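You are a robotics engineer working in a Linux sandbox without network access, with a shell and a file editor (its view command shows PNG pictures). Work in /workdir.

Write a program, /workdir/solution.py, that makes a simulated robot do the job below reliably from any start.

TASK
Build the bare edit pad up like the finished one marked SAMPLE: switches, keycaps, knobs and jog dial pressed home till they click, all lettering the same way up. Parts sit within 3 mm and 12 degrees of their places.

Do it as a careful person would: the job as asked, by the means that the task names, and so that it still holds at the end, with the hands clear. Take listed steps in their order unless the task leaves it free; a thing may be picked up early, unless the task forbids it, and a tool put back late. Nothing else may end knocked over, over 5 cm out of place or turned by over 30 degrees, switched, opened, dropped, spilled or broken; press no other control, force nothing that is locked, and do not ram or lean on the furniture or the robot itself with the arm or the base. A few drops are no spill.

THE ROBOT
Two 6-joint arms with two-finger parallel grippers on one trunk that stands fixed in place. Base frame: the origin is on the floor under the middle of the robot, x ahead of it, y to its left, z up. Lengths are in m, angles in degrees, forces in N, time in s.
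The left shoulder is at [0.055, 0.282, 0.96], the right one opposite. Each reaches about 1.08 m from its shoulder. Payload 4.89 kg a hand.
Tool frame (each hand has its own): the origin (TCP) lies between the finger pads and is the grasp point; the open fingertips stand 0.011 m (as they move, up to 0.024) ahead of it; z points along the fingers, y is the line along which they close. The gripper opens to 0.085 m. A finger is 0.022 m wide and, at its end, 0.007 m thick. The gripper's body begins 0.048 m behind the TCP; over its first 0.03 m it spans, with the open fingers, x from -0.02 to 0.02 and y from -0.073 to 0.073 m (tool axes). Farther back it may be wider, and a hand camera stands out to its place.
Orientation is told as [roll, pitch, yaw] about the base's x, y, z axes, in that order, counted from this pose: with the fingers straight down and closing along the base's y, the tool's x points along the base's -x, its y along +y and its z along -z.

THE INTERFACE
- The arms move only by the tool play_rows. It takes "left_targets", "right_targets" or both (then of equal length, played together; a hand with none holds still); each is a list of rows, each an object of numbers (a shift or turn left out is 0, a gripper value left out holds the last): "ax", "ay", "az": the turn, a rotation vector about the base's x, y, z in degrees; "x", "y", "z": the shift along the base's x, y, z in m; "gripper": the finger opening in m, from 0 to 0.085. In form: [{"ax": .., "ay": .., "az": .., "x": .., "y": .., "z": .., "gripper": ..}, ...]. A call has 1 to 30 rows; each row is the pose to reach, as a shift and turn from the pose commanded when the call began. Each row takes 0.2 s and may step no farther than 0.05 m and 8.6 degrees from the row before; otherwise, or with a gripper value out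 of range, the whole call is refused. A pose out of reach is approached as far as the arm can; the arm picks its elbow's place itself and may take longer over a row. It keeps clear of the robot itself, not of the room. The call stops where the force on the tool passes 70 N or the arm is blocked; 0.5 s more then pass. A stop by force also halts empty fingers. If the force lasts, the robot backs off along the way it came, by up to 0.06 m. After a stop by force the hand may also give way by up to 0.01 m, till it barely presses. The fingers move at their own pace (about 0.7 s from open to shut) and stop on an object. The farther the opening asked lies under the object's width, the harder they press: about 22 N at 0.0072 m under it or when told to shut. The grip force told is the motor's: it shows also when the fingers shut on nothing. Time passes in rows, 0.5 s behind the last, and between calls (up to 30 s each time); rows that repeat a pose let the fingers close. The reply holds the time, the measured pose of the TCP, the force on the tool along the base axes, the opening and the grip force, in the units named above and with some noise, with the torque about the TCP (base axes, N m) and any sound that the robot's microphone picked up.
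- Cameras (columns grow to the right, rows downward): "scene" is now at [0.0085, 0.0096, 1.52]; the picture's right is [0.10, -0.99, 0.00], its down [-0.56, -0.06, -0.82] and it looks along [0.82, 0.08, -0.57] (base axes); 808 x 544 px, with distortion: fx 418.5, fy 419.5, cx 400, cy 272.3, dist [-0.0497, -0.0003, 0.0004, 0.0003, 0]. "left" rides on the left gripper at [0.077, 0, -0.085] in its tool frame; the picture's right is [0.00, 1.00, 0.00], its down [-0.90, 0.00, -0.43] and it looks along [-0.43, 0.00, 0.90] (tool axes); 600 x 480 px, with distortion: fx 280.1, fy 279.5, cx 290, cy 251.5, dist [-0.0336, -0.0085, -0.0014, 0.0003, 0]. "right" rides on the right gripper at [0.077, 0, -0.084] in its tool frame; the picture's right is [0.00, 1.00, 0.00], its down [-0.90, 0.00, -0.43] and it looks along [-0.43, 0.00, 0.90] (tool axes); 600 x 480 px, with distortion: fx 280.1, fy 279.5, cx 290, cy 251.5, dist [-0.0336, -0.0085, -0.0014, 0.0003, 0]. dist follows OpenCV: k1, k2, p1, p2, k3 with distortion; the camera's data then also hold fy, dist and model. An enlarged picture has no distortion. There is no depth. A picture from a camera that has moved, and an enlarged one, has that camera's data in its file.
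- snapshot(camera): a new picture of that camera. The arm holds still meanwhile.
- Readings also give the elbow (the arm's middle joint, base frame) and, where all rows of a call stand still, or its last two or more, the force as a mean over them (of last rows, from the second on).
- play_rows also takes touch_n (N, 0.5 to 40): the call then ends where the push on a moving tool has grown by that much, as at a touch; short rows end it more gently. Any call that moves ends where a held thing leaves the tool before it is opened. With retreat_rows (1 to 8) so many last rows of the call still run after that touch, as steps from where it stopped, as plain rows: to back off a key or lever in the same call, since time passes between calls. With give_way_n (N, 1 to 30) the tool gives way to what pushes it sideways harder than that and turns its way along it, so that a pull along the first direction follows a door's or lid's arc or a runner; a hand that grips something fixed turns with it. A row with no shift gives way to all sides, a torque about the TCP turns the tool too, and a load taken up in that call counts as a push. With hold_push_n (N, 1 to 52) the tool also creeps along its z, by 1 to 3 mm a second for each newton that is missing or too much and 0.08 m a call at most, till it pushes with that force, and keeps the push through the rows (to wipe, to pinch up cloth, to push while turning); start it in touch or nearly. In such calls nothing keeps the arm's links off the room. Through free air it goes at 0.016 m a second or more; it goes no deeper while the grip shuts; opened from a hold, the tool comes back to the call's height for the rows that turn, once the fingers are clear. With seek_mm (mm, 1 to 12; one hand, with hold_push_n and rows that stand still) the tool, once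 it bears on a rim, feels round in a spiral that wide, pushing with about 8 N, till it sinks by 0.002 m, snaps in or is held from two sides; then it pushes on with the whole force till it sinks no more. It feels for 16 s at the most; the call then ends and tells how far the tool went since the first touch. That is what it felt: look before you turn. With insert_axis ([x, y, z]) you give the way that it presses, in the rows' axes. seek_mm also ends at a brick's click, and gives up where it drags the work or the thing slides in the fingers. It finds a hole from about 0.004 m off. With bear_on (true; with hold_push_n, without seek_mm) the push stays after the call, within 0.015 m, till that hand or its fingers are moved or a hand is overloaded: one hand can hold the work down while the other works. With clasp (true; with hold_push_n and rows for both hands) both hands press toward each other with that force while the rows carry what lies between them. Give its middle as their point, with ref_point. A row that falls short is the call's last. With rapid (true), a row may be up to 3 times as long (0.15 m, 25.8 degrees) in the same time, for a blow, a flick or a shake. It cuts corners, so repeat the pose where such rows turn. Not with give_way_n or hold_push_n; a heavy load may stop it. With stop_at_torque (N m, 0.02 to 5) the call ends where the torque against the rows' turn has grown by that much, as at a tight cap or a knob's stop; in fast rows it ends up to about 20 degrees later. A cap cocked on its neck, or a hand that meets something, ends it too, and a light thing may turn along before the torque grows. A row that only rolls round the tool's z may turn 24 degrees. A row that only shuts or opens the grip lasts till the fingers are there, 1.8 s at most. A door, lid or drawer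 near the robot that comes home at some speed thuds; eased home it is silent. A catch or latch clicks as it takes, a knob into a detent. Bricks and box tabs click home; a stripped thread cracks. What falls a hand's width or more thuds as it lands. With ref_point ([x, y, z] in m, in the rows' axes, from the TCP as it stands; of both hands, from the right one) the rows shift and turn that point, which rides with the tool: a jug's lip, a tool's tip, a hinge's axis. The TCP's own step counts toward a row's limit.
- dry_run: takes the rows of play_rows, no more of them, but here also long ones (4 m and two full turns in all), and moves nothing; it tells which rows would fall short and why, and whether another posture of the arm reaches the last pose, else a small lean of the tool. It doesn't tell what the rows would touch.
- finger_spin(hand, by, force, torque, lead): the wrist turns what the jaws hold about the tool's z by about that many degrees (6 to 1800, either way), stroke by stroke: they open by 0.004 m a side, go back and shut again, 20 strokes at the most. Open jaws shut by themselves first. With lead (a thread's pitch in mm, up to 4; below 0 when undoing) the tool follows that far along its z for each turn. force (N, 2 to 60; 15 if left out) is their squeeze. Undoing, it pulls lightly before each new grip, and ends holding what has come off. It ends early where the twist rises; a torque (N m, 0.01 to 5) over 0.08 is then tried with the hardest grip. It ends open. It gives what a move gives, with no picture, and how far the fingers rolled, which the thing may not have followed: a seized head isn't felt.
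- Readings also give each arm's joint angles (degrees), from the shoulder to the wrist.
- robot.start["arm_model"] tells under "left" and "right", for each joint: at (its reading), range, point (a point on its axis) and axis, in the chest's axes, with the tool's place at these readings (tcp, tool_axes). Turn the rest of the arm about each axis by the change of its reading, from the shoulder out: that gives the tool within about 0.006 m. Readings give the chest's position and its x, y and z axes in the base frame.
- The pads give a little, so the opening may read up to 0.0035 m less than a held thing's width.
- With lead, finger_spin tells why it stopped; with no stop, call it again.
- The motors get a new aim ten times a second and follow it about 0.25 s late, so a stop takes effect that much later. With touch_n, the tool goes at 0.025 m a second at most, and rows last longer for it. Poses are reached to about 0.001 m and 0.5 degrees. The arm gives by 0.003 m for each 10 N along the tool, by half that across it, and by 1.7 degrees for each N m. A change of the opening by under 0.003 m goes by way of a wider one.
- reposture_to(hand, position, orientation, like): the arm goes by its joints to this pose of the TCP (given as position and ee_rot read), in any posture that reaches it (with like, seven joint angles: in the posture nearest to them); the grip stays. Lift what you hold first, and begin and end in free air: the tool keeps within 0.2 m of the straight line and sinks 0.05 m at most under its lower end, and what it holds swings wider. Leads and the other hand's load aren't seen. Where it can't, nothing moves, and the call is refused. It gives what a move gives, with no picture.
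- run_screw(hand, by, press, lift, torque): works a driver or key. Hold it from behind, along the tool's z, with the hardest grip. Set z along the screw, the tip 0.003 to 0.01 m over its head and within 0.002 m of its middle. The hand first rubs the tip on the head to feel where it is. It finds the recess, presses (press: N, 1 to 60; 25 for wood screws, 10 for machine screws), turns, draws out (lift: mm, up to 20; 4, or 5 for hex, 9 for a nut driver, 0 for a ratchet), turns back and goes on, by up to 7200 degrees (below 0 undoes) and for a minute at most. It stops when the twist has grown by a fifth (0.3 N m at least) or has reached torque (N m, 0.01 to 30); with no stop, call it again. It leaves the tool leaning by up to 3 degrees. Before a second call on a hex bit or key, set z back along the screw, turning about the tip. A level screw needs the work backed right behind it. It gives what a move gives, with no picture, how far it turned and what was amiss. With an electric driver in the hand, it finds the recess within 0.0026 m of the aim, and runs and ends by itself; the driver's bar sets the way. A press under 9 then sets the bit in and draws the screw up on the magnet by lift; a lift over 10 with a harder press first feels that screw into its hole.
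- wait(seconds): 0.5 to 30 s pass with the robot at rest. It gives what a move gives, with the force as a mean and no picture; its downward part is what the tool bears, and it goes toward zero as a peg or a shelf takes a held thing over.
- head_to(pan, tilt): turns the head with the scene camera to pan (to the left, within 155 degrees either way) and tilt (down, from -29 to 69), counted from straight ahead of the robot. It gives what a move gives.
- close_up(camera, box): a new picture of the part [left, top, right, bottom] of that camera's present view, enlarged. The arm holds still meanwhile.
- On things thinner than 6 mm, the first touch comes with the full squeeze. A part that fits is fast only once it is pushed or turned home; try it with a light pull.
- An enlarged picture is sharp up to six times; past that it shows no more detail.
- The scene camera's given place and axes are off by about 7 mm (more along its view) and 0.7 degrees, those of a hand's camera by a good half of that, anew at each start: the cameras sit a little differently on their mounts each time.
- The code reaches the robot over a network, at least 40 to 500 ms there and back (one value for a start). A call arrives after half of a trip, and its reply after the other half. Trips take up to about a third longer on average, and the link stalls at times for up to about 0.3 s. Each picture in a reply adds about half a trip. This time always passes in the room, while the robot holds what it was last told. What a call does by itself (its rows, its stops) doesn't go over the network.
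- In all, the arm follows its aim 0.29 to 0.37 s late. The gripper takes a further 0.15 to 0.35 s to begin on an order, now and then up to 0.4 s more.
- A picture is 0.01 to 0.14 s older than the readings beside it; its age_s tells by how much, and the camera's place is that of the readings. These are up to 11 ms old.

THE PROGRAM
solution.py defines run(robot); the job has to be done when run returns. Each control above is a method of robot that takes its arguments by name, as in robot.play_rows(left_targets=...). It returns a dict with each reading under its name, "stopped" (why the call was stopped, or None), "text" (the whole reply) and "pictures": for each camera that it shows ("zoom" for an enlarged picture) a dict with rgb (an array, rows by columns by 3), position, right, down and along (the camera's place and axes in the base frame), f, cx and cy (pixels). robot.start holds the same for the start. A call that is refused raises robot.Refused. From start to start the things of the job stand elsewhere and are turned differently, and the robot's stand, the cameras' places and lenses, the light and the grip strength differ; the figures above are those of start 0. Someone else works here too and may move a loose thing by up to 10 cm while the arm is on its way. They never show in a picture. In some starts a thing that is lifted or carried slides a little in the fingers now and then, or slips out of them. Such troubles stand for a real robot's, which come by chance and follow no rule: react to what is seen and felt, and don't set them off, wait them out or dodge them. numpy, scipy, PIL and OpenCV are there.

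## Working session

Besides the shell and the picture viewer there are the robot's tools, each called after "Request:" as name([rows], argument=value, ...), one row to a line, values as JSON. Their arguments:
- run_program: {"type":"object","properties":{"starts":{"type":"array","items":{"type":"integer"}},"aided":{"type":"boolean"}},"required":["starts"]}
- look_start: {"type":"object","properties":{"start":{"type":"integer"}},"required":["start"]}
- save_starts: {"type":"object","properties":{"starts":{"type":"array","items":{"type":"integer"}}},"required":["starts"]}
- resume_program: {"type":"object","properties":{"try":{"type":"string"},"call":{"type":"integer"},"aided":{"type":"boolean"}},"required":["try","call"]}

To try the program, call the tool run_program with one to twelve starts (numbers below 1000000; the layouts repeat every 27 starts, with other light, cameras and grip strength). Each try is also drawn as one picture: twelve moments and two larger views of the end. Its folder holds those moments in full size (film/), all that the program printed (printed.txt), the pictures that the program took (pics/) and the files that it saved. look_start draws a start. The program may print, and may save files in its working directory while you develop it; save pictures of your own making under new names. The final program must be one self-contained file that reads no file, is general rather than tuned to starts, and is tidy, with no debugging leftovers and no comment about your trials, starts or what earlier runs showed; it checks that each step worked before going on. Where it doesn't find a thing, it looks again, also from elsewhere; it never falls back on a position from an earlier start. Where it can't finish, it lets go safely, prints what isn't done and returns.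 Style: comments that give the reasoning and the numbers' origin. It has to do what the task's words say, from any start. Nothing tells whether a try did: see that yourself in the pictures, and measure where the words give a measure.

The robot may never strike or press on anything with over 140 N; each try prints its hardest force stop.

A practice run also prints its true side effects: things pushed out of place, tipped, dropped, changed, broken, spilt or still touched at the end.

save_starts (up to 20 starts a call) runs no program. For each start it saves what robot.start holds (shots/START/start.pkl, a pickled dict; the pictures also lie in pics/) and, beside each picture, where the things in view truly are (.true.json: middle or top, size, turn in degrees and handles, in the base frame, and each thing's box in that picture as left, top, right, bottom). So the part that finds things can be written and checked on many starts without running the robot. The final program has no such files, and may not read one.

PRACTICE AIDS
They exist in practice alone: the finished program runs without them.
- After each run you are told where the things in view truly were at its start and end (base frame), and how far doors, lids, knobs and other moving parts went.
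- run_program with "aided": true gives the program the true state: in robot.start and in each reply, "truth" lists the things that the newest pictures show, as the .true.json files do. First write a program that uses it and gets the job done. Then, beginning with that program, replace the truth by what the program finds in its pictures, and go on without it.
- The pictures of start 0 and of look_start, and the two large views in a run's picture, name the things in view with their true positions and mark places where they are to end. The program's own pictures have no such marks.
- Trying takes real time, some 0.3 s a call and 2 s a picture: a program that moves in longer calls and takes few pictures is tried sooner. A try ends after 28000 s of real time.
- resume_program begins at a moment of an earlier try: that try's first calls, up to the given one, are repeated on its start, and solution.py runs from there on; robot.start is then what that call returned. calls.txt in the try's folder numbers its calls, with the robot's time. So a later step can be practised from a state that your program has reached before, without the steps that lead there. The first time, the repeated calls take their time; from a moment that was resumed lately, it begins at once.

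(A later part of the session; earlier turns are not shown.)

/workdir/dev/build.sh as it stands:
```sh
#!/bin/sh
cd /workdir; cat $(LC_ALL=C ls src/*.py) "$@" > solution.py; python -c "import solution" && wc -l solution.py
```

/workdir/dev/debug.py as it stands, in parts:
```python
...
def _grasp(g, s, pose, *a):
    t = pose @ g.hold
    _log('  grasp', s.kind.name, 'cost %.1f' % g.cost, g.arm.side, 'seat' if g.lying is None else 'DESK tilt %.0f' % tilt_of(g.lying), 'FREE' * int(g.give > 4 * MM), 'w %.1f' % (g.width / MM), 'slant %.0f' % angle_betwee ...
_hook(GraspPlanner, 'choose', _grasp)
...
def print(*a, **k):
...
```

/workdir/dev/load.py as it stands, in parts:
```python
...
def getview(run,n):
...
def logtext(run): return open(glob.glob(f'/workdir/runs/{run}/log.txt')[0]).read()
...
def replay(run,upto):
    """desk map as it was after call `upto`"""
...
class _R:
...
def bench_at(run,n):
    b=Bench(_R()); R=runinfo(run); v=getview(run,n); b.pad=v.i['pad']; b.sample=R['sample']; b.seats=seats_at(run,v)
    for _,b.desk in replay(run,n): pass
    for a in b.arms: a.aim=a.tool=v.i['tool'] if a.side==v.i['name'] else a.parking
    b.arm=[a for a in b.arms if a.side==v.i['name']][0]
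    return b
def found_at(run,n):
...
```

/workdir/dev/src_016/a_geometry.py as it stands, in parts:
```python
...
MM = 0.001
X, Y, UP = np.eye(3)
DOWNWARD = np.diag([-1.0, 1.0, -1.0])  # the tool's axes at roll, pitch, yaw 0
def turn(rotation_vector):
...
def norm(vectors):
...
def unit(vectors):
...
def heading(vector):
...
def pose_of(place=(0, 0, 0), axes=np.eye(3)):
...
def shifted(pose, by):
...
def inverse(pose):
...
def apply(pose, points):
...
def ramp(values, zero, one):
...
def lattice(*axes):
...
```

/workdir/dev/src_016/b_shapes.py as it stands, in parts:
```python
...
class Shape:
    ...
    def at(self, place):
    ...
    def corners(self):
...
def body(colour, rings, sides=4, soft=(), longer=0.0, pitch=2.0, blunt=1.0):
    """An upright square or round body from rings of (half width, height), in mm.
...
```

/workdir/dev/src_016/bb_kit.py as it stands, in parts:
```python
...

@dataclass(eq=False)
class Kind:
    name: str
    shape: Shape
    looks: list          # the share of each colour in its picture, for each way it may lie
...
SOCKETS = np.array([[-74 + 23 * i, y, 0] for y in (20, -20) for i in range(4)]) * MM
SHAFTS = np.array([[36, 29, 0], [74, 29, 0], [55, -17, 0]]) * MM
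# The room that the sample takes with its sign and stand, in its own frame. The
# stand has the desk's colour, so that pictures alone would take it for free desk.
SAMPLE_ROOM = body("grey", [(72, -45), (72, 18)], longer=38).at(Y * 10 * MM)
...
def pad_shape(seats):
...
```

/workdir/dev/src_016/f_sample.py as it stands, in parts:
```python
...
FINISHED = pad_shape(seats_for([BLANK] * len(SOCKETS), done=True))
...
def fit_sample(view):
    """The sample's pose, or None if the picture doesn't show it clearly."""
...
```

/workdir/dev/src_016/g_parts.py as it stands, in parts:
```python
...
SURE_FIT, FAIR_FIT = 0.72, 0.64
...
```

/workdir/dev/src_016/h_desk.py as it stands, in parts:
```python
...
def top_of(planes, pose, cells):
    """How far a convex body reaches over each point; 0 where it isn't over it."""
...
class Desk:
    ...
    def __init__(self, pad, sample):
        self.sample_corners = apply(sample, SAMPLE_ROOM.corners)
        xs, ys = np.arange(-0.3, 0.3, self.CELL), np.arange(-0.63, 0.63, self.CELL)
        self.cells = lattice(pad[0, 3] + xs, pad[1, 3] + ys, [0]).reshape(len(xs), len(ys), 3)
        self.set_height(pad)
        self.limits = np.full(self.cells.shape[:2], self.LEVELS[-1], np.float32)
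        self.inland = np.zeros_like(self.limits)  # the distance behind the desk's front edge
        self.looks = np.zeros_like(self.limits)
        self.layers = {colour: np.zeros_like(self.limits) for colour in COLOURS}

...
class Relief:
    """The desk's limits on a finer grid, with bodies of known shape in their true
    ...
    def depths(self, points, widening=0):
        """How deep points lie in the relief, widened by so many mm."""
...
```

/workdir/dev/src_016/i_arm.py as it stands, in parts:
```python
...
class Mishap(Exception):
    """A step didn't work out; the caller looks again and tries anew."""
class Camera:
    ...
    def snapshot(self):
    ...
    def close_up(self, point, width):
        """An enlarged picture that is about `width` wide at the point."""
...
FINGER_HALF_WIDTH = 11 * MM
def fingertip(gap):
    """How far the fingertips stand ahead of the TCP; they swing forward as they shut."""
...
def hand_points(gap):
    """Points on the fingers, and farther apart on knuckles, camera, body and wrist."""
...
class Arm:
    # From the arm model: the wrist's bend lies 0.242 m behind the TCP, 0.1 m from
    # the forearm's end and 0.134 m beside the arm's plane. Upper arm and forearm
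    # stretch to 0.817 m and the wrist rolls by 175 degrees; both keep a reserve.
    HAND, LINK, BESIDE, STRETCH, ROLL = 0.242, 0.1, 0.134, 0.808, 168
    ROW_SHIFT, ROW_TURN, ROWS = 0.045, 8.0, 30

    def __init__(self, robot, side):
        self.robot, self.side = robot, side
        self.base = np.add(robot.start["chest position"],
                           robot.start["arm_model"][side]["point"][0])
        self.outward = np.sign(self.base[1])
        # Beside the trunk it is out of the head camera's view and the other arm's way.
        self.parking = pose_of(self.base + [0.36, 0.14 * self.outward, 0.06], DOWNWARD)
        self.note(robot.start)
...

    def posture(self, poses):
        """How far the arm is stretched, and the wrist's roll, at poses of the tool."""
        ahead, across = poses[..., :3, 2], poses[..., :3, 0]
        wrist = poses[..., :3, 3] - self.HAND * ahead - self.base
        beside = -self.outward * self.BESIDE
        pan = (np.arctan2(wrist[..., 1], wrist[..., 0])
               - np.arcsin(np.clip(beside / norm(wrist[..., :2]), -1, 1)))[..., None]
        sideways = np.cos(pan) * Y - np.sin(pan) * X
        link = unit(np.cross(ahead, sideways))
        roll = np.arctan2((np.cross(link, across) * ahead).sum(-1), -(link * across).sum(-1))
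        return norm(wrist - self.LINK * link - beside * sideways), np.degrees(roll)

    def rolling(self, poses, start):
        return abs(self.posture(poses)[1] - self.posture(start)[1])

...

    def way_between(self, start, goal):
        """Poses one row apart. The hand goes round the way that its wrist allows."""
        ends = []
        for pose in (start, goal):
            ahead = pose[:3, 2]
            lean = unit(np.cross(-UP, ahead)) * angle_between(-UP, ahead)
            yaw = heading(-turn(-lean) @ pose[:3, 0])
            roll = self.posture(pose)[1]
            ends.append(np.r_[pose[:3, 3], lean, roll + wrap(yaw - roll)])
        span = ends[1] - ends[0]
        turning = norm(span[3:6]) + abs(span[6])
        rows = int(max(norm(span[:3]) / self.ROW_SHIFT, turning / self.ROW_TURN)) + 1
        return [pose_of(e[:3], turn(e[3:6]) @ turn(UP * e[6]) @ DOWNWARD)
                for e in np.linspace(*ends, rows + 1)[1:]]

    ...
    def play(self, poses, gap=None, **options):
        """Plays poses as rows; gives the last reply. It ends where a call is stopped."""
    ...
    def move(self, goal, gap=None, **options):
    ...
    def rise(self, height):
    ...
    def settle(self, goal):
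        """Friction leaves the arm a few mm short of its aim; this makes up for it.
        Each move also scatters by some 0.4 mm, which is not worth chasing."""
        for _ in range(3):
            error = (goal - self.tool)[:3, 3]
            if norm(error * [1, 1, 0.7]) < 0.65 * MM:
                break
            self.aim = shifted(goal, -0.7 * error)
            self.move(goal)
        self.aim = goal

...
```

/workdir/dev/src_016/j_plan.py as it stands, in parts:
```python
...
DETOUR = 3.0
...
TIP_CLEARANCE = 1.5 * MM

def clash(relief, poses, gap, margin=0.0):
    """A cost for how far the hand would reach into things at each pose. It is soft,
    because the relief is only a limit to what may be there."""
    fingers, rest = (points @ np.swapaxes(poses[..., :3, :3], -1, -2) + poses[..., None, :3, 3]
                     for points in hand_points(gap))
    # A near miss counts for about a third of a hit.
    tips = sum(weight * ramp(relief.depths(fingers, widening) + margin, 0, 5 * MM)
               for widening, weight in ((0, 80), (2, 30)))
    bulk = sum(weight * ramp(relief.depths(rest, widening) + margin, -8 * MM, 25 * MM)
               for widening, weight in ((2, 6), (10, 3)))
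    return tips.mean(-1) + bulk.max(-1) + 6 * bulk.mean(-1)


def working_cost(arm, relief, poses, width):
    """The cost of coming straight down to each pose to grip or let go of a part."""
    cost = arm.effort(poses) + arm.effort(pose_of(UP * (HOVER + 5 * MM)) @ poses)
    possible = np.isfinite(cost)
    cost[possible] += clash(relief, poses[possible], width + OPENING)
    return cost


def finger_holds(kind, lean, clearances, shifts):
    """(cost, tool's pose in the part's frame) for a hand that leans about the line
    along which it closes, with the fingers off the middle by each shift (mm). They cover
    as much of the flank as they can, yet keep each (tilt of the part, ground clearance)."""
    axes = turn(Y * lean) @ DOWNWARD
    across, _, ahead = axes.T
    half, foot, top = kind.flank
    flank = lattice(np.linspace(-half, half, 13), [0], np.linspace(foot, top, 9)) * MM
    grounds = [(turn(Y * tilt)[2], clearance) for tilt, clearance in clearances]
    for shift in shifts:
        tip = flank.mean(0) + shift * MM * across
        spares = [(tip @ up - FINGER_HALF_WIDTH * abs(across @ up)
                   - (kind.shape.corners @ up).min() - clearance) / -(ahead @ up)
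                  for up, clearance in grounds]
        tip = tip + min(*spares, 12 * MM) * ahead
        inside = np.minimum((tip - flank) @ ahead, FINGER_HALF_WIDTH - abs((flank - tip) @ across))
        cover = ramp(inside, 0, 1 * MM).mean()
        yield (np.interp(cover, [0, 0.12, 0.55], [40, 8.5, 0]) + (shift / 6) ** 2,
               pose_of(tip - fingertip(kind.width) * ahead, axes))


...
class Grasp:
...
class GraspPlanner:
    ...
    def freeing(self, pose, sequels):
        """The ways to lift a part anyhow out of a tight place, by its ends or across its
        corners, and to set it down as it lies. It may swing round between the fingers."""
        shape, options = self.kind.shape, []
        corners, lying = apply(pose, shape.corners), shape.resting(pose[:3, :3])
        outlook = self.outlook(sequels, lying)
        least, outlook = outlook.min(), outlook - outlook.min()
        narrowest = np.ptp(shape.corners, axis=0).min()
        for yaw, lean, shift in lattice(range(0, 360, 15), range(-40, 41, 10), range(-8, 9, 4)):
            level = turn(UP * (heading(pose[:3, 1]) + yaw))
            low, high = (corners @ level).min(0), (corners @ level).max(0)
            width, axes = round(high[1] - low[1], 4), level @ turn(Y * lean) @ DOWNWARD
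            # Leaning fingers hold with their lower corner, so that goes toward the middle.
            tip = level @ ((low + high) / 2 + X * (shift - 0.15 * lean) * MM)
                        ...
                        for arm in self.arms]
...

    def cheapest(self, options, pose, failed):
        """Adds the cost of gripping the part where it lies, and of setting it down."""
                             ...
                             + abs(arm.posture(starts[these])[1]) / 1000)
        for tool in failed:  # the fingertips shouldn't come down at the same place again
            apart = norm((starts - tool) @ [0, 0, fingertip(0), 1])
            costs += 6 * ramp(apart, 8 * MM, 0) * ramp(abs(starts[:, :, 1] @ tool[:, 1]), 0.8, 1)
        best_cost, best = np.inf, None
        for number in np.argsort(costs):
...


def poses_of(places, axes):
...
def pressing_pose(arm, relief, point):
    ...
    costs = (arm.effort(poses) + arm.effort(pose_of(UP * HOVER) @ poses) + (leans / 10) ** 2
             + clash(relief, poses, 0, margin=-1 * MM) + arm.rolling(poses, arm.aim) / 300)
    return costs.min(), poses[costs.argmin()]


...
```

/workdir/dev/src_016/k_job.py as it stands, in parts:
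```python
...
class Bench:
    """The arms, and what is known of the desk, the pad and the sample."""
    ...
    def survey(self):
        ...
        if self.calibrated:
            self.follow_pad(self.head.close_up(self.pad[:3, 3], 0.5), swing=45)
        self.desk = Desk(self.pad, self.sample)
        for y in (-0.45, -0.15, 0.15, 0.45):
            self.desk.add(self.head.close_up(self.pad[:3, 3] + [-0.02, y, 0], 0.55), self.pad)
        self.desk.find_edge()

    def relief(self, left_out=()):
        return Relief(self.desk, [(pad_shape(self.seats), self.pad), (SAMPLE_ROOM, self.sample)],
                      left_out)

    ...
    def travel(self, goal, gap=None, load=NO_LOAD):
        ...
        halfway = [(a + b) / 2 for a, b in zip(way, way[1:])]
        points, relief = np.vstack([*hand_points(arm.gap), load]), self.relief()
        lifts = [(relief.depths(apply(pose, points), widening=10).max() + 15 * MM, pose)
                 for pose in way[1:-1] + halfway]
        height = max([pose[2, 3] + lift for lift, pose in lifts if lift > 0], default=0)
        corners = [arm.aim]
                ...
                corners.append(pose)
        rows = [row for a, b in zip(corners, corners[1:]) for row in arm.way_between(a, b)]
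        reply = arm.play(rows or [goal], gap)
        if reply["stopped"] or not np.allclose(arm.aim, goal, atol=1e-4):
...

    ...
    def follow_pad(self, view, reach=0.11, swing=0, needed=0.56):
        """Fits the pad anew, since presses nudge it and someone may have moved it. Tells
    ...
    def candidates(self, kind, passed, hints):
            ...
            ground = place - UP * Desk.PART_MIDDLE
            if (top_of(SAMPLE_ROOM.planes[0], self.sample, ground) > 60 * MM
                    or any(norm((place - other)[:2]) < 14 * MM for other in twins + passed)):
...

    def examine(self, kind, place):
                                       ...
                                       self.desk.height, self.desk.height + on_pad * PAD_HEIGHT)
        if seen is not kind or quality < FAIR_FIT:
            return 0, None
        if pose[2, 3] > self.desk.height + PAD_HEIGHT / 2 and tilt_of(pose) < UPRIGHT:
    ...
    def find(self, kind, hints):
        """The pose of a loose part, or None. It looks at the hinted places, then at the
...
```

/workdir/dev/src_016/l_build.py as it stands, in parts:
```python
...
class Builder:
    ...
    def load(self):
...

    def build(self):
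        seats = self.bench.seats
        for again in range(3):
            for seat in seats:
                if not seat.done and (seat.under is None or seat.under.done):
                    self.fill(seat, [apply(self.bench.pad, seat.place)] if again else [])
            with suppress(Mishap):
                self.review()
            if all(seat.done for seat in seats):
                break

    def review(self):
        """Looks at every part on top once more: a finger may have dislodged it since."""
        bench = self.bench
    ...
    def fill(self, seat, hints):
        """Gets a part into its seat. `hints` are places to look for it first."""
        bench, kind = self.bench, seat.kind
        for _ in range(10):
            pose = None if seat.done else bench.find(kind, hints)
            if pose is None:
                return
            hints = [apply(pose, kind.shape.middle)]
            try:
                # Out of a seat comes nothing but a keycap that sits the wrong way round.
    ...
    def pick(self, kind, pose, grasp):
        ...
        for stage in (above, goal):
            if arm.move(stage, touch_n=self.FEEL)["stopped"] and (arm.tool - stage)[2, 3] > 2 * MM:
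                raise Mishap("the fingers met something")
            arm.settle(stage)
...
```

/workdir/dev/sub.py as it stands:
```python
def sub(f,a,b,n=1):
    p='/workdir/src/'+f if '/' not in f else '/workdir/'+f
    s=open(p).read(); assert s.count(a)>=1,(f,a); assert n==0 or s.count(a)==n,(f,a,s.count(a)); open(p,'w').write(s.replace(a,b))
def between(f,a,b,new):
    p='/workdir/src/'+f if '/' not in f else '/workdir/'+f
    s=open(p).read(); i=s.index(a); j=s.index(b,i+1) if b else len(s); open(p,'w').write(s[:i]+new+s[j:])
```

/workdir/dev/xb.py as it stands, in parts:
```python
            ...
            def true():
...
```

```bash
cd /workdir; export OMP_NUM_THREADS=1; python - <<'E'
exec(open('dev/sub.py').read())
# 1 sample
between('bb_kit.py','# The room that the sample takes','\n\n@dataclass(eq=False)\nclass Seat','''# The sample's stand and sign, in the sample's frame. The stand has the desk's
# colour, so that pictures alone would take it for free desk.
STAND = body("grey", [(72, -45), (72, 4)], longer=31).at(Y * 12 * MM)
''')
sub('h_desk.py','apply(sample, SAMPLE_ROOM.corners)','apply(sample, (STAND + FINISHED).corners)')
sub('k_job.py','''        return Relief(self.desk, [(pad_shape(self.seats), self.pad), (SAMPLE_ROOM, self.sample)],
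                      left_out)''','''        known = [(pad_shape(self.seats), self.pad), (STAND + FINISHED, self.sample)]
        return Relief(self.desk, known, left_out)''')
sub('k_job.py','top_of(SAMPLE_ROOM.planes[0]','top_of(STAND.planes[0]')
sub('k_job.py','''            self.follow_pad(self.head.close_up(self.pad[:3, 3], 0.5), swing=45)
''','''            self.follow_pad(self.head.close_up(self.pad[:3, 3], 0.5), swing=45)
            sample = fit_sample(self.head.close_up(apply(self.sample, SOCKETS.mean(0)), 0.4))
            self.sample = self.sample if sample is None else sample
''')
sub('k_job.py','''        if seen is not kind or quality < FAIR_FIT:
''','''        on_sample = norm(apply(self.sample, FINISHED.corners) - pose[:3, 3]).min() < 14 * MM
        if seen is not kind or quality < FAIR_FIT or on_sample:
''')
sub('k_job.py','on_sample = norm(apply(self.sample, FINISHED.corners) - pose[:3, 3]).min() < 14 * MM','''on_sample = any(norm(apply(self.sample, seat.foot) - pose[:3, 3]) < 20 * MM
                        for seat in self.seats)''')
# 4 wrist
between('i_arm.py','    def posture(self, poses):','    def rolling','''    def linkage(self, poses):
        """The wrist's three joints at poses of the tool, from the forearm's end outward."""
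        ahead = poses[..., :3, 2]
        bend = poses[..., :3, 3] - self.HAND * ahead
        x, y, _ = (bend - self.base).T
        beside = -self.outward * self.BESIDE
        pan = (np.arctan2(y, x) - np.arcsin(np.clip(beside / np.hypot(x, y), -1, 1)))[..., None]
        sideways = np.cos(pan) * Y - np.sin(pan) * X
        middle = bend - self.LINK * unit(np.cross(ahead, sideways))
        return middle - beside * sideways, middle, bend

    def posture(self, poses):
        """How far the arm is stretched, and the wrist's roll."""
        end, middle, bend = self.linkage(poses)
        link = np.einsum("...i,...ij->...j", middle - bend, poses[..., :3, :3])
        return norm(end - self.base), np.degrees(np.arctan2(link[..., 1], link[..., 0]))

    def wrist_points(self, poses):
        """Points under the first two joints, which come down low when the hand leans far."""
        return np.concatenate([joint[..., None, :] + self.HOUSING
                               for joint in self.linkage(poses)[:2]], axis=-2)

''')
sub('i_arm.py','''    ROW_SHIFT, ROW_TURN, ROWS = 0.045, 8.0, 30
''','''    HOUSING = 0.08 * unit(lattice([-1, 0, 1], [-1, 0, 1], [-0.8]))  # a joint's underside
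    ROW_SHIFT, ROW_TURN, ROWS = 0.045, 8.0, 30  # just within the limits of play_rows
''')
sub('j_plan.py','def clash(relief, poses, gap, margin=0.0):','def clash(arm, relief, poses, gap, margin=0.0):')
sub('j_plan.py','''    return tips.mean(-1) + bulk.max(-1) + 6 * bulk.mean(-1)''','''    wrist = 30 * ramp(relief.depths(arm.wrist_points(poses), 10) + margin, -15 * MM, 15 * MM)
    return tips.mean(-1) + bulk.max(-1) + 6 * bulk.mean(-1) + wrist.max(-1) + 6 * wrist.mean(-1)''')
sub('j_plan.py','+= clash(relief,','+= clash(arm, relief,')
sub('j_plan.py','+ clash(relief,','+ clash(arm, relief,',2)
sub('dev/debug.py','clash(s.relief, t','clash(g.arm, s.relief, t')
between('k_job.py','        points, relief = np.vstack([*hand_points','        height = max(','''        hand, relief, lifts = np.vstack([*hand_points(arm.gap), load]), self.relief(), []
        for pose in way[1:-1] + halfway:
            points = np.vstack([apply(pose, hand), arm.wrist_points(pose)])
            lifts.append((relief.depths(points, widening=10).max() + 15 * MM, pose))
''')
# 6 pace
sub('k_job.py','''        rows = [row for a, b in zip(corners, corners[1:]) for row in arm.way_between(a, b)]
''','''        pace = 0.45 if len(load) else 1  # a part that is dropped at speed skids far
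        rows = [row for a, b in zip(corners, corners[1:]) for row in arm.way_between(a, b, pace)]
''')
sub('i_arm.py','def way_between(self, start, goal):','def way_between(self, start, goal, pace=1):')
sub('i_arm.py','norm(span[:3]) / self.ROW_SHIFT, turning','norm(span[:3]) / (pace * self.ROW_SHIFT), turning')
# 5 stops
sub('i_arm.py','''            self.move(goal)
        self.aim = goal''','''            if self.move(goal)["stopped"]:
                raise Mishap("the arm was stopped")
        self.aim = goal''')
sub('l_build.py','''            if arm.move(stage, touch_n=self.FEEL)["stopped"] and (arm.tool - stage)[2, 3] > 2 * MM:
''','''            touched = arm.move(stage, touch_n=self.FEEL)["stopped"]
            if (arm.tool - stage)[2, 3] > (2 if touched else 7) * MM:
''')
# 2 cover
sub('j_plan.py','''        yield (np.interp(cover, [0, 0.12, 0.55], [40, 8.5, 0]) + (shift / 6) ** 2,
               pose_of(tip - fingertip(kind.width) * ahead, axes))''','''        if cover > 0.1:
            yield (np.interp(cover, [0.1, 0.55], [9, 0]) + (shift / 6) ** 2,
                   pose_of(tip - fingertip(kind.width) * ahead, axes))''')
# 3 freeing
between('j_plan.py','        for yaw, lean, shift in lattice(range(0, 360, 15)','    def cheapest','''        for yaw, lean in lattice(range(0, 360, 15), range(-45, 46, 5)):
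            axes = turn(UP * (heading(pose[:3, 1]) + yaw)) @ turn(Y * lean) @ DOWNWARD
            across, closing, ahead = axes.T
            reaches = corners @ closing
            width = round(np.ptp(reaches), 4)
            contacts = np.array([corners[abs(reaches - end) < 0.8 * MM].mean(0)
                                 for end in (reaches.min(), reaches.max())])
            for shift in range(-15, 16, 3):
                tip = contacts.mean(0) + shift * MM * np.cross(UP, closing)
                tip[2] = corners[:, 2].min() + TIP_CLEARANCE + FINGER_HALF_WIDTH * abs(across[2])
                # A part that is pinched near the fingers' rim shoots out.
                inside = within_finger(contacts, tip, axes).min() / MM
                if inside > 1.5:
                    cost = (2 * DETOUR + least + 10 * (width / narrowest - 1) + (lean / 20) ** 2
                            + np.interp(inside, [1.5, 3.5, 6], [8, 2, 0]))
                    hold = inverse(pose) @ pose_of(tip - fingertip(width) * ahead, axes)
                    options += [Grasp(cost, arm, hold, width, width - narrowest / 2, lying, outlook)
                                for arm in self.arms]
        return options

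''')
sub('j_plan.py','''        inside = np.minimum((tip - flank) @ ahead, FINGER_HALF_WIDTH - abs((flank - tip) @ across))
        cover = ramp(inside, 0, 1 * MM).mean()''','''        cover = ramp(within_finger(flank, tip, axes), 0, 1 * MM).mean()''')
sub('j_plan.py','''def finger_holds(''','''def within_finger(points, tip, axes):
    """How far points lie inside the outline of a finger's pad."""
    across, _, behind = ((tip - points) @ axes).T
    return np.minimum(behind, FINGER_HALF_WIDTH - abs(across))


def finger_holds(''')
# 8 memory
between('j_plan.py','        for tool in failed:','        best_cost, best =','''        for tool in failed:  # the hand shouldn't come down in the same way again
            apart = norm((starts - tool) @ [0, 0, fingertip(0), 1])
            _, closing, ahead = abs((starts * tool)[:, :3, :3].sum(1)).T
            costs += 12 * ramp(apart, 20 * MM, 0) * ramp(closing, 0.8, 1) * ramp(ahead, 0.7, 1)
''')
# 7 rounds
between('l_build.py','    def build(self):','    def review','''    def build(self):
        """Goes round the seats till all are filled or two rounds have brought nothing.
        A part that was hemmed in may be free once its neighbours have been fitted."""
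        seats, filled = self.bench.seats, [0]
        while filled[-1] < len(seats) and (len(filled) < 3 or filled[-1] > max(filled[:-2])):
            for seat in seats:
                if not seat.done and (seat.under is None or seat.under.done):
                    self.fill(seat, [apply(self.bench.pad, seat.place)] if filled[1:] else [])
            with suppress(Mishap):
                self.review()
            filled.append(sum(seat.done for seat in seats))

''')
sub('l_build.py','''        bench, kind = self.bench, seat.kind
        for _ in range(10):
            pose = None if seat.done else bench.find(kind, hints)
''','''        bench, kind = self.bench, seat.kind
        patience = len(self.failed_picks) + 4
        for _ in range(10):
            if seat.done or len(self.failed_picks) >= patience:
                return
            pose = bench.find(kind, hints)
''')
E
cat dev/tg.py; head -3 dev/load.py; grep -h settle runs/01[56]*/log.txt | sed 's/\[/ /g;s/\]/ /g' | awk '{print $6}' | sort -n | tail -15 | tr '\n' ' '; dev/build.sh dev/debug.py; python - <<'E'
import numpy as np,importlib.util,subprocess
exec(open('dev/load.py').read())
old={}; exec(''.join(open(f).read() for f in sorted(glob.glob('dev/src_016/*.py'))),old)
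a=Bench(_R()).arms; b=old['Bench'](_R()).arms
r=np.random.default_rng(0); P=poses_of(r.uniform([.5,-.3,.8],[1,.3,1],(50,3)),turn(r.uniform(-30,30,(50,3)))@turn(np.outer(r.uniform(-180,180,50),UP))@DOWNWARD)
for i in (0,1): print(abs(np.array(a[i].posture(P))-b[i].posture(P)).max(), a[i].posture(P[0]),b[i].posture(P[0]),a[i].wrist_points(P).shape,a[i].wrist_points(P[0]).shape)
E
```

```text
exec(open('dev/load.py').read())
def f(a):
    run,n=a.split(':'); n=int(n); b=bench_at(run,n); k,pose=found_at(run,n); seat=[s for s in b.seats if not s.done and s.kind.name==k.name][0]
    t0=time.process_time(); rel=b.relief([(k.shape,pose)]); spots=b.desk.free_spots(k,b.pad[:3,3]-.1*X)
    g=GraspPlanner(b.arms,rel,k,spots).choose(pose,seat_poses(b.pad,seat),[]); t=pose@g.hold; w=g.width
    lab='%s %s slant %.0f clash %.1f'%(a[4:],'seat' if g.lying is None else 'DESK',angle_between(t[:3,2],-UP),clash(rel,t,w+OPENING))
    e='' 
    if g.lying is not None: c,T=best_target(g,rel,spots@g.lying,t); P=T@inverse(g.hold); e=('%.1f'%c,P[:3,3]/MM,'tilt %.0f head %.0f slant %.0f'%(tilt_of(P),heading(P[:3,2]),angle_between(T[:3,2],-UP)))
    print(lab,g.arm.side,'cost %.1f w %.1f give %.1f'%(g.cost,w/MM,g.give/MM),apply(g.hold,UP*fingertip(w))/MM,*e,'cpu %.1f'%(time.process_time()-t0))
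    return [reliefpic(rel,pose[:3,3],t,w+OPENING,label=lab),cv2.resize(getview(run,n-1).rgb,(500,400))]
sheet([np.hstack(r) for r in pmap(f,sys.argv[1:])],2)
import glob,pickle,time,sys,os
for _f in sorted(glob.glob('/workdir/src/*.py')): exec(compile(open(_f).read(),_f,'exec'))
np.set_printoptions(suppress=True,precision=2,linewidth=200,legacy='1.25')
2.8 2.9 2.9 3. 3. 3.1 3.2 3.6 3.6 4. 12.2 13.2 13.9 14.4 15.3 2100 solution.py
5.684341886080802e-14 (0.7635648301620561, 141.42072269562283) (0.7635648301620561, 141.4207226956228) (50, 18, 3) (18, 3)
5.684341886080802e-14 (0.7490602228980103, 95.34130250758575) (0.7490602228980102, 95.34130250758577) (50, 18, 3) (18, 3)
```

```bash
cd /workdir; export OMP_NUM_THREADS=1; python - <<'E'
exec(open('dev/sub.py').read())
sub('dev/tg.py','clash(rel,','clash(g.arm,rel,')
sub('dev/load.py',"    for _,b.desk in replay(run,n): pass\n","    for _,b.desk in replay(run,n): pass\n    sv=[int(m[1]) for m in re.finditer(r'^ *(\\d+) +\\d+ survey',logtext(run),re.M)][1]\n    if run<'017': b.sample=([p for p in (fit_sample(getview(run,k)) for k in range(sv-4,sv+1)) if p is not None]+[b.sample])[0]\n")
E
python dev/tg.py 016_start119:397 016_start119:418 016_start119:1624 016_start117:672 015_start19:61 016_start115:517 016_start113:540 016_start117:461
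```

```text
start119:397 DESK slant 35 clash 15.5 left cost 16.6 w 22.1 give 14.7 [ 4.24 -4.24  7.81] 0.6 [930.38 430.22 780.61] tilt 0 head -93 slant 35 cpu 0.5
start119:1624 DESK slant 45 clash 15.1 left cost 14.6 w 15.6 give 3.5 [0.   4.48 9.28] 0.6 [810.38 214.22 780.61] tilt 0 head 99 slant 45 cpu 0.6
start117:461 DESK slant 0 clash 0.0 right cost 3.0 w 17.8 give 3.5 [-0.   0.   1.5] 0.1 [ 734.52 -148.01  779.41] tilt 0 head 0 slant 0 cpu 0.7
start119:418 DESK slant 40 clash 30.1 left cost 18.0 w 22.1 give 14.7 [ 4.24 -4.24  8.57] 0.6 [930.38 430.22 780.61] tilt 0 head -76 slant 40 cpu 0.5
start117:672 DESK slant 0 clash 2.3 right cost 3.1 w 17.8 give 3.5 [-0.  -2.   1.5] 0.1 [ 734.52 -220.01  779.41] tilt 0 head 0 slant 0 cpu 0.7
start19:61 DESK slant 25 clash 9.9 right cost 3.8 w 15.6 give 3.5 [0.69 0.   6.15] 0.5 [801.83  65.79 780.01] tilt 0 head -161 slant 25 cpu 0.6
start115:517 DESK slant 25 clash 0.0 left cost 12.3 w 17.8 give 3.5 [0.   0.6  6.15] 0.4 [759.99 -26.3  779.53] tilt 0 head 107 slant 25 cpu 0.6multiprocessing.pool.RemoteTraceback: 
"""
Traceback (most recent call last):
  File "/workdir/dev/tg.py", line 3, in f
    run,n=a.split(':'); n=int(n); b=bench_at(run,n); k,pose=found_at(run,n); seat=[s for s in b.seats if not s.done and s.kind.name==k.name][0]
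                                                            ~~~~~~~~^^^^^^^
  File "<string>", line 89, in found_at
TypeError: 'NoneType' object is not subscriptable
"""

The above exception was the direct cause of the following exception:

Traceback (most recent call last):
  File "/workdir/dev/tg.py", line 11, in <module>
    sheet([np.hstack(r) for r in pmap(f,sys.argv[1:])],2)
                                 ~~~~^^^^^^^^^^^^^^^^
  File "<string>", line 62, in pmap
TypeError: 'NoneType' object is not subscriptable
```

View /workdir/pics/a.png

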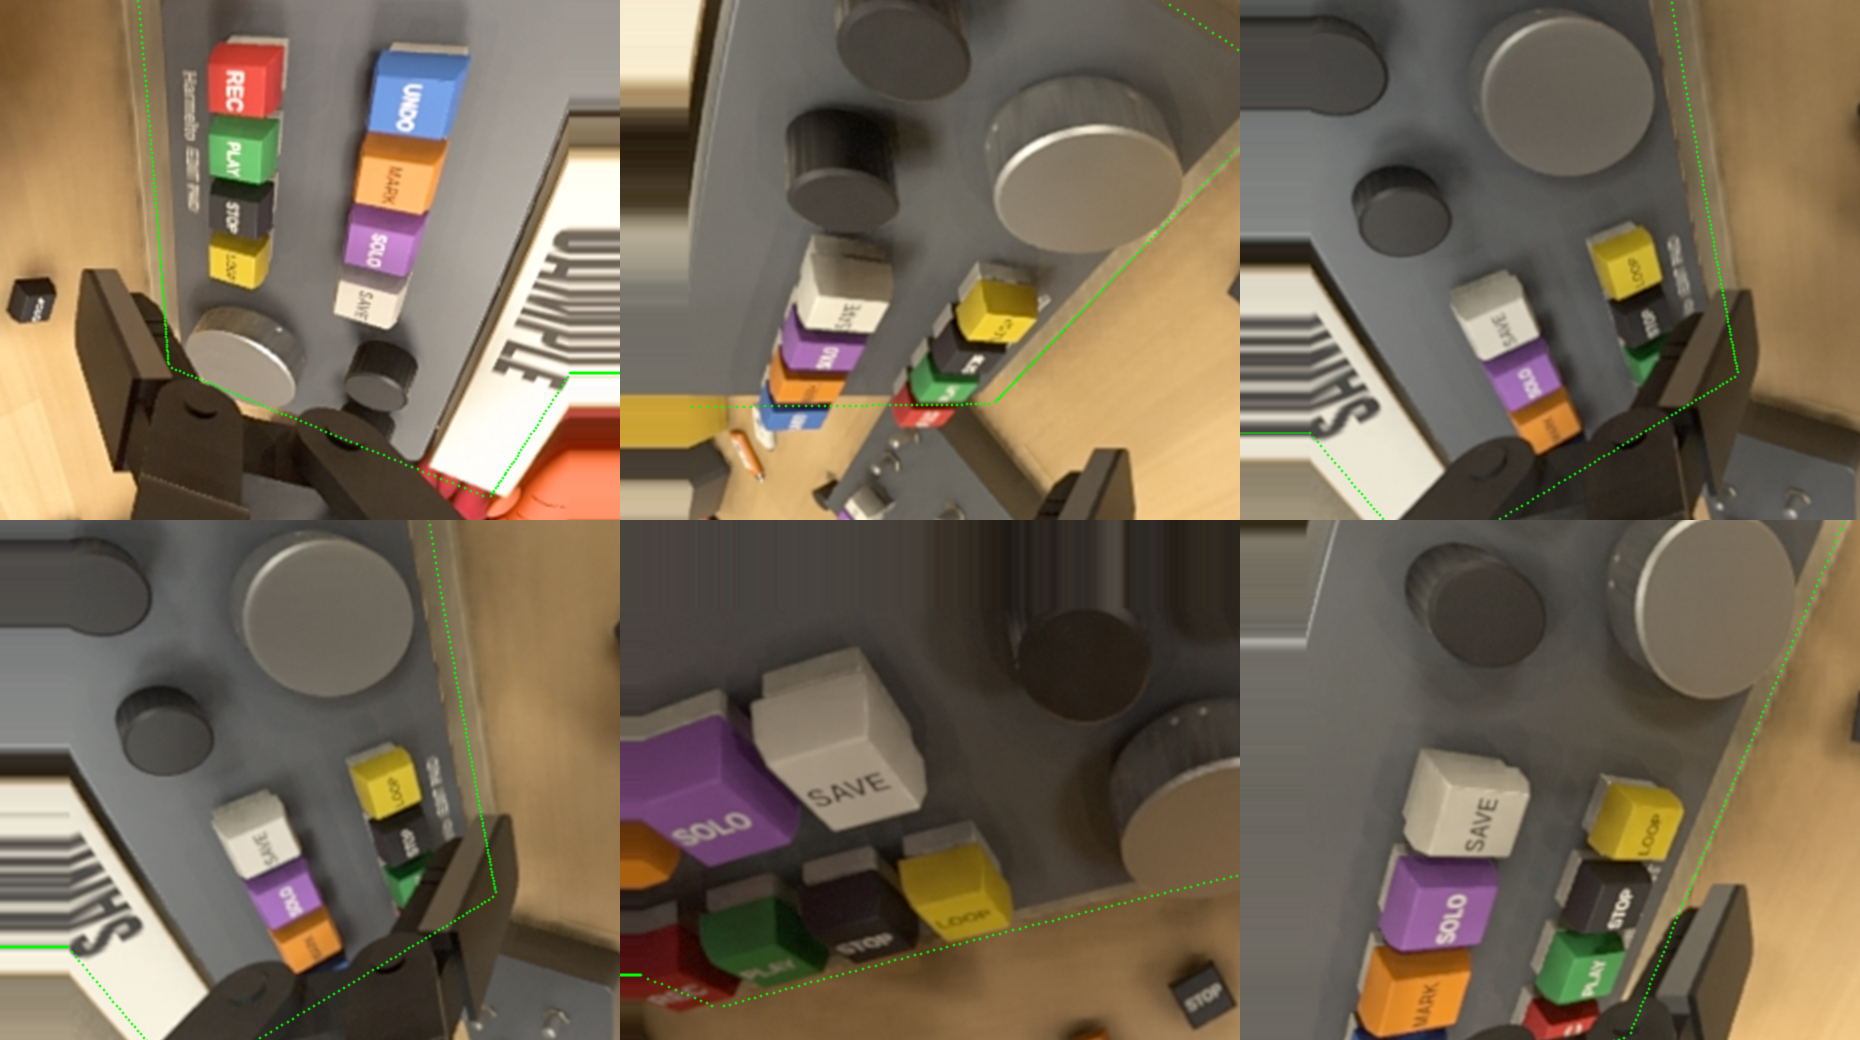

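```bash
cd /workdir; export OMP_NUM_THREADS=1; grep -l "540   830   grasp white" runs/016*/log.txt; python dev/tg.py 016_start119:397 016_start119:418 016_start119:1624 016_start117:672 015_start19:61 016_start115:517 >/dev/null
```

```text
runs/016_start114/log.txt
```

View /workdir/pics/a.png

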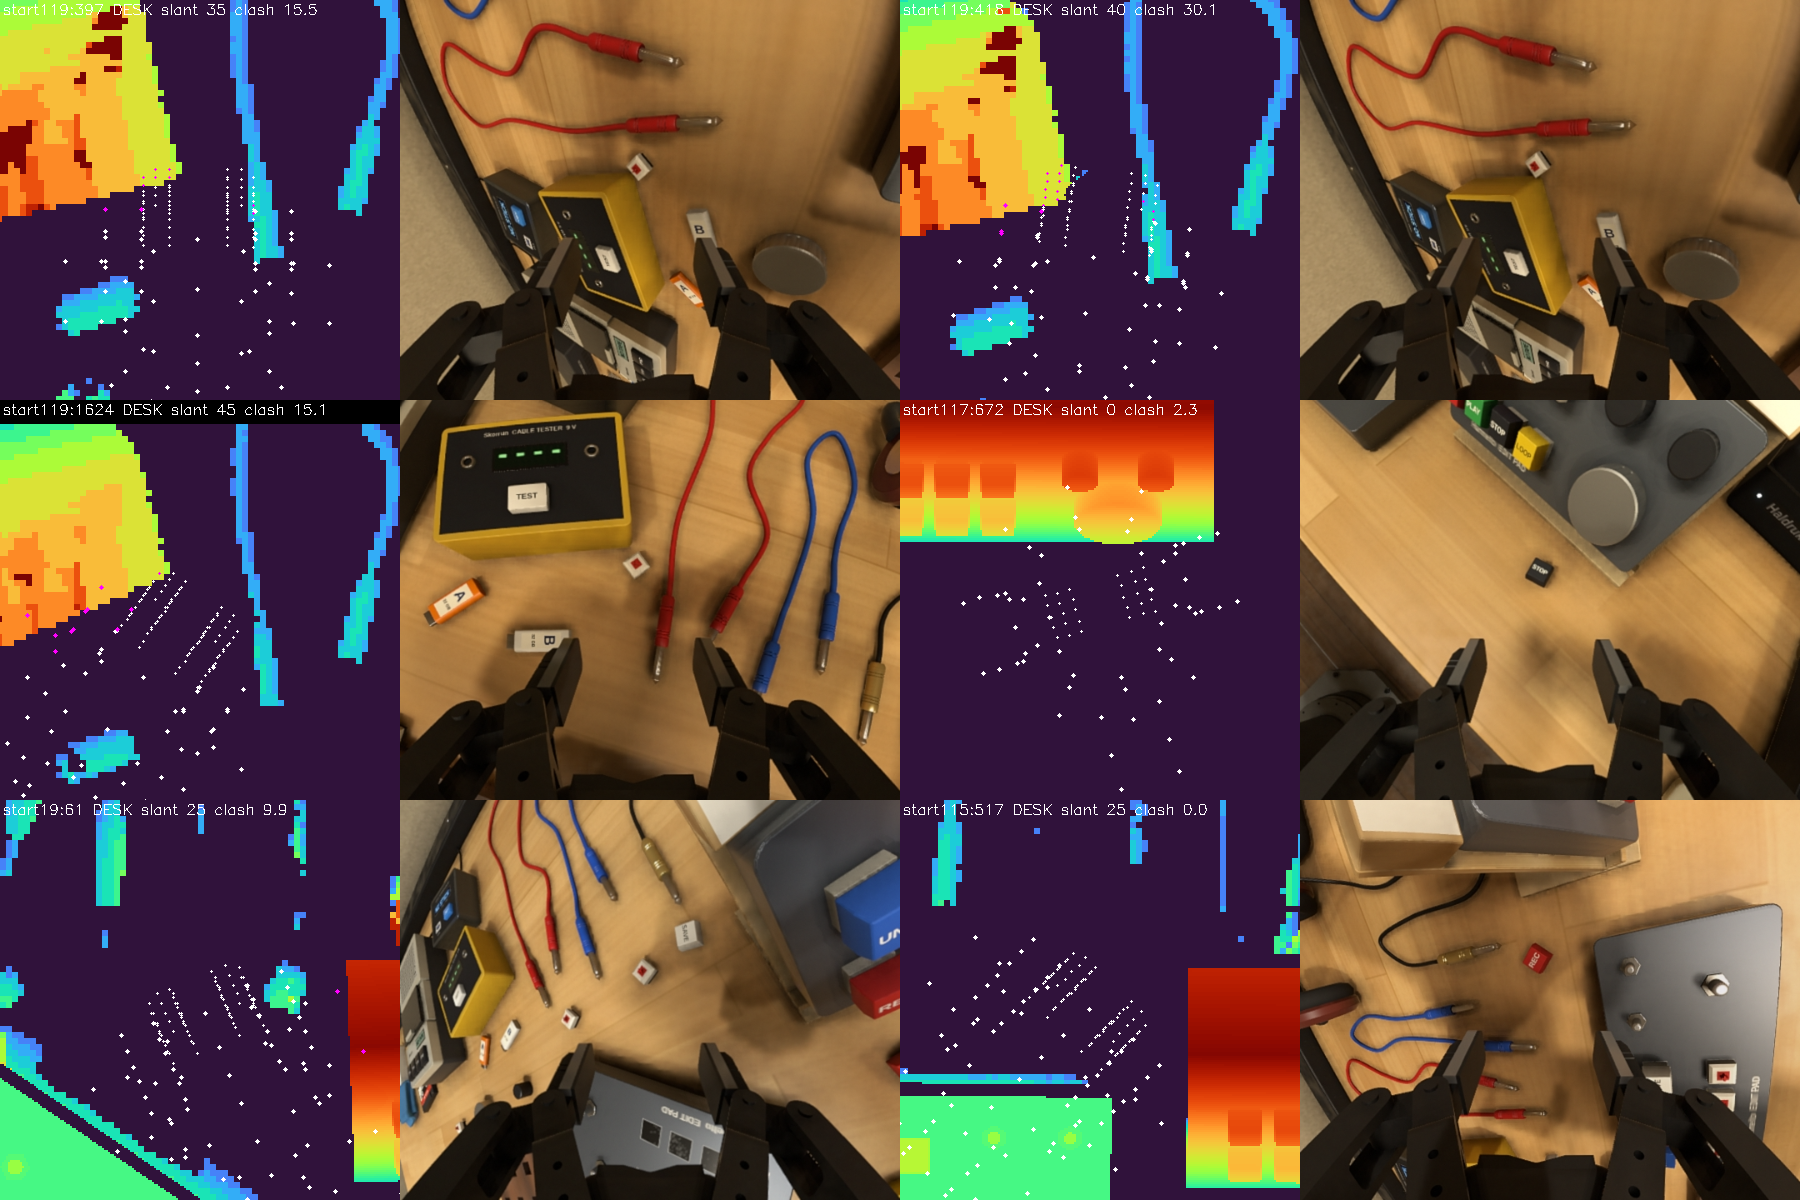

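```bash
cd /workdir; export OMP_NUM_THREADS=1; python - <<'E'
import json,glob
f=sorted(glob.glob('shots/0/pics/*true.json')+glob.glob('shots/0/*true.json')); print(f); d=json.load(open([x for x in f if 'scene' in x][0])); print(type(d), str(d)[:700])
E
cat > dev/exp_drag.py <<'E'

def run(robot):
    np.set_printoptions(suppress=True, precision=1, linewidth=250, legacy='1.25')
    arms = [Arm(robot, s) for s in ('left', 'right')]
    for a in arms: a.move(a.parking)
    def things(r):
        t = r['truth']; return t if isinstance(t, list) else [x for v in t.values() for x in v]
    T = things(robot.snapshot(camera='scene')); arm = arms[0]
    T = [t for t in T if 'middle' in t and .78 < t['middle'][2] < .795 and t['middle'][0] < .95 and t['middle'][1] > -.1]
    sw = [t for t in T if 'switch' in t['name']]; caps = [t for t in T if 'keycap' in t['name']]
    jobs = [(t, 14.8) for t in sw[:6]] + [(t, 11.3) for t in caps[:2]] + [(t, 16.5) for t in T if 'small pad knob' in t['name']] + [(t, 15.3) for t in T if 'jog' in t['name']]
    for k, (t, h) in enumerate(jobs):
        lean = 35 * (k % 2); force = (2, 2, 4, 4, 1, 1)[k] if k < 6 else 2
        p = np.r_[t['middle'][:2], .78 + h * MM]
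        others = np.array([o['middle'] for o in T if o is not t])
        way = X * (.025 if p[0] < .75 else -.025)
        axes = turn(-Y * lean) @ DOWNWARD
        goal = pose_of(p - np.sign(lean) * 10 * MM * axes[:, 0] - fingertip(0) * axes[:, 2], axes)
        arm.move(shifted(goal, UP * .12), 0); arm.move(shifted(goal, UP * .006)); arm.settle(shifted(goal, UP * .006))
        arm.play([shifted(goal, UP * z * MM) for z in (4, 2, 0, -2, -4)], touch_n=2); z = (arm.tool - goal)[2, 3] / MM
        s = arm.aim
        try: r = arm.play([s] * 3 + [shifted(s, way * f) for f in np.linspace(0, 1, 13)], hold_push_n=force, insert_axis=[0, 0, -1])
        except Mishap as e: print(e); r = arm.play([s] * 3 + [shifted(s, way * f) for f in np.linspace(0, 1, 13)], hold_push_n=force)
        end = (arm.tool - goal)[:3, 3] / MM; arm.aim = arm.tool; arm.rise(.12)
        N = [n for n in things(robot.snapshot(camera='left')) if n['name'] == t['name']]
        n = min(N, key=lambda n: norm(np.array(n['middle']) - p - way / 2)) if N else t
        print(t['name'], 'lean', lean, 'F', force, 'touch %.1f' % z, 'end', end, r['left_force'], (r['stopped'] or '')[:60], 'moved', (np.array(n['middle']) - t['middle']) / MM, len(N))
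E
dev/build.sh dev/exp_drag.py
```

```text
['shots/0/pics/000_left.true.json', 'shots/0/pics/000_right.true.json', 'shots/0/pics/000_scene.true.json']
<class 'dict'> {'time_s': 0.0, 'things': [{'name': 'bare edit pad', 'centre': [0.795, 0.15, 0.798], 'size': [0.19, 0.1, 0.036], 'yaw': -90.0, 'tilt': 0, 'foot_top_z': [0.78, 0.816], 'box': [338, 316, 417, 354]}, {'name': 'key switch', 'centre': [0.829, 0.489, 0.787], 'size': [0.016, 0.016, 0.015], 'yaw': -5.0, 'tilt': 0, 'foot_top_z': [0.78, 0.795], 'box': [253, 315, 262, 322]}, {'name': 'rec keycap', 'centre': [0.679, 0.133, 0.786], 'size': [0.018, 0.018, 0.012], 'yaw': 155.0, 'tilt': 0, 'foot_top_z': [0.78, 0.791], 'box': [373, 365, 383, 376]}, {'name': 'key switch', 'centre': [0.835, 0.379, 0.787], 'size': [0.016, 0.016, 0.015], 'yaw': 89.0, 'tilt': 0, 'foot_top_z': [0.78, 0.795], 'box': [293, 317, 301,
2046 solution.py
```

```bash
cd /workdir; sed -i "s/'middle'/'centre'/g; s/else \[x for v in t.values() for x in v\]/else t['things']/; s/, len(N))/, n['tilt'], len(N))/" dev/exp_drag.py; dev/build.sh dev/exp_drag.py
```

```text
2046 solution.py
```

Request:
run_program(starts=[0], aided=true)

```text
start 0: the program ran to its end; ended at 117 s after 68 calls; force stops 0; side effects: none; picture: runs/017_start0/film.png
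truly, at the start (base frame, m): bare edit pad middle [0.795, 0.15, 0.798], turned -90.0 degrees; key switch middle [0.829, 0.489, 0.787], turned -5.0 degrees; rec keycap middle [0.679, 0.133, 0.786], turned 155.0 degrees; key switch middle [0.835, 0.379, 0.787], turned 89.0 degrees; play keycap middle [0.693, -0.094, 0.786], turned 108.0 degrees; key switch middle [0.699, 0.108, 0.787], turned 127.0 degrees; stop keycap middle [0.762, -0.159, 0.786], turned 39.0 degrees; key switch middle [0.684, 0.231, 0.787], turned -164.0 degrees; loop keycap middle [0.706, -0.017, 0.786], turned -3.0 degrees; key switch middle [0.865, 0.505, 0.787], turned -91.0 degrees; undo keycap middle [0.897, 0.077, 0.786], turned -148.0 degrees; key switch middle [0.834, 0.44, 0.787], turned -120.0 degrees; mark keycap middle [0.882, 0.121, 0.786], turned -71.0 degrees; key switch middle [0.698, 0.038, 0.787], turned -173.0 degrees; solo keycap middle [0.669, -0.046, 0.786], turned 162.0 degrees; key switch middle [0.68, 0.176, 0.787], turned 45.0 degrees
truly, at the end (base frame, m): bare edit pad middle [0.795, 0.15, 0.798], turned -90.0 degrees; rec keycap middle [0.704, 0.134, 0.786], turned 155.0 degrees; play keycap middle [0.717, -0.094, 0.786], turned 108.0 degrees; key switch middle [0.723, 0.108, 0.788], turned 127.0 degrees; stop keycap middle [0.762, -0.159, 0.786], turned 39.0 degrees; loop keycap middle [0.706, -0.017, 0.786], turned -3.0 degrees; undo keycap middle [0.897, 0.077, 0.786], turned -148.0 degrees; mark keycap middle [0.882, 0.121, 0.786], turned -71.0 degrees; key switch middle [0.698, 0.038, 0.787], turned -173.0 degrees; solo keycap middle [0.669, -0.046, 0.786], turned 162.0 degrees; key switch middle [0.68, 0.176, 0.787], turned 45.0 degrees; save keycap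 middle [0.882, 0.201, 0.786], turned 76.0 degrees; jog dial middle [0.844, 0.287, 0.787], turned -87.0 degrees; sample edit pad middle [0.849, -0.071, 0.849], turned -87.0 degrees; monitor volume knob middle [0.867, -0.363, 0.826], turned to 20.0 degrees (shut -140.0, open 140.0); trackpad middle [0.685, -0.401, 0.784], turned -87.0 degrees
truly, parts that move: monitor volume knob turns from -140 (shut) to 140 (open) degrees: 20 at the start, 20 to 20 on the way, 20 at the end
key switch lean 0 F 2 touch -0.0 end [-24.6   0.1  -0.1] [1.0, 0.5, 2.7]  moved [-24.   1.   1.] 0 8
key switch lean 35 F 2 touch 0.6 end [-22.4   0.1   0.5] [-0.3, 0.3, 0.5]  moved [-23.   1.   1.] 0 8
key switch lean 0 F 4 touch -0.1 end [23.  -0.3 -0.1] [-0.4, -1.0, 3.6]  moved [24.  0.  1.] 0 8
key switch lean 35 F 4 touch 0.1 end [22.9  1.2 -3.2] [-0.4, 0.2, 3.3]  moved [29.  1.  1.] 0 8
key switch lean 0 F 1 touch -0.0 end [-26.5  -0.9  -0. ] [2.1, -0.9, 3.2]  moved [-17.  -1.   1.] 0 8
key switch lean 35 F 1 touch 0.2 end [-24.8   0.6  -5.2] [0.0, 0.5, -0.7]  moved [1. 0. 1.] 0 8
rec keycap lean 0 F 2 touch -0.1 end [24.3  0.3  0.1] [-0.3, -0.6, 1.0]  moved [25.  1.  0.] 0 1
play keycap lean 35 F 2 touch 0.7 end [23.6  2.3  0.6] [-0.7, 0.1, 2.7]  moved [24.  0.  0.] 0 1
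```

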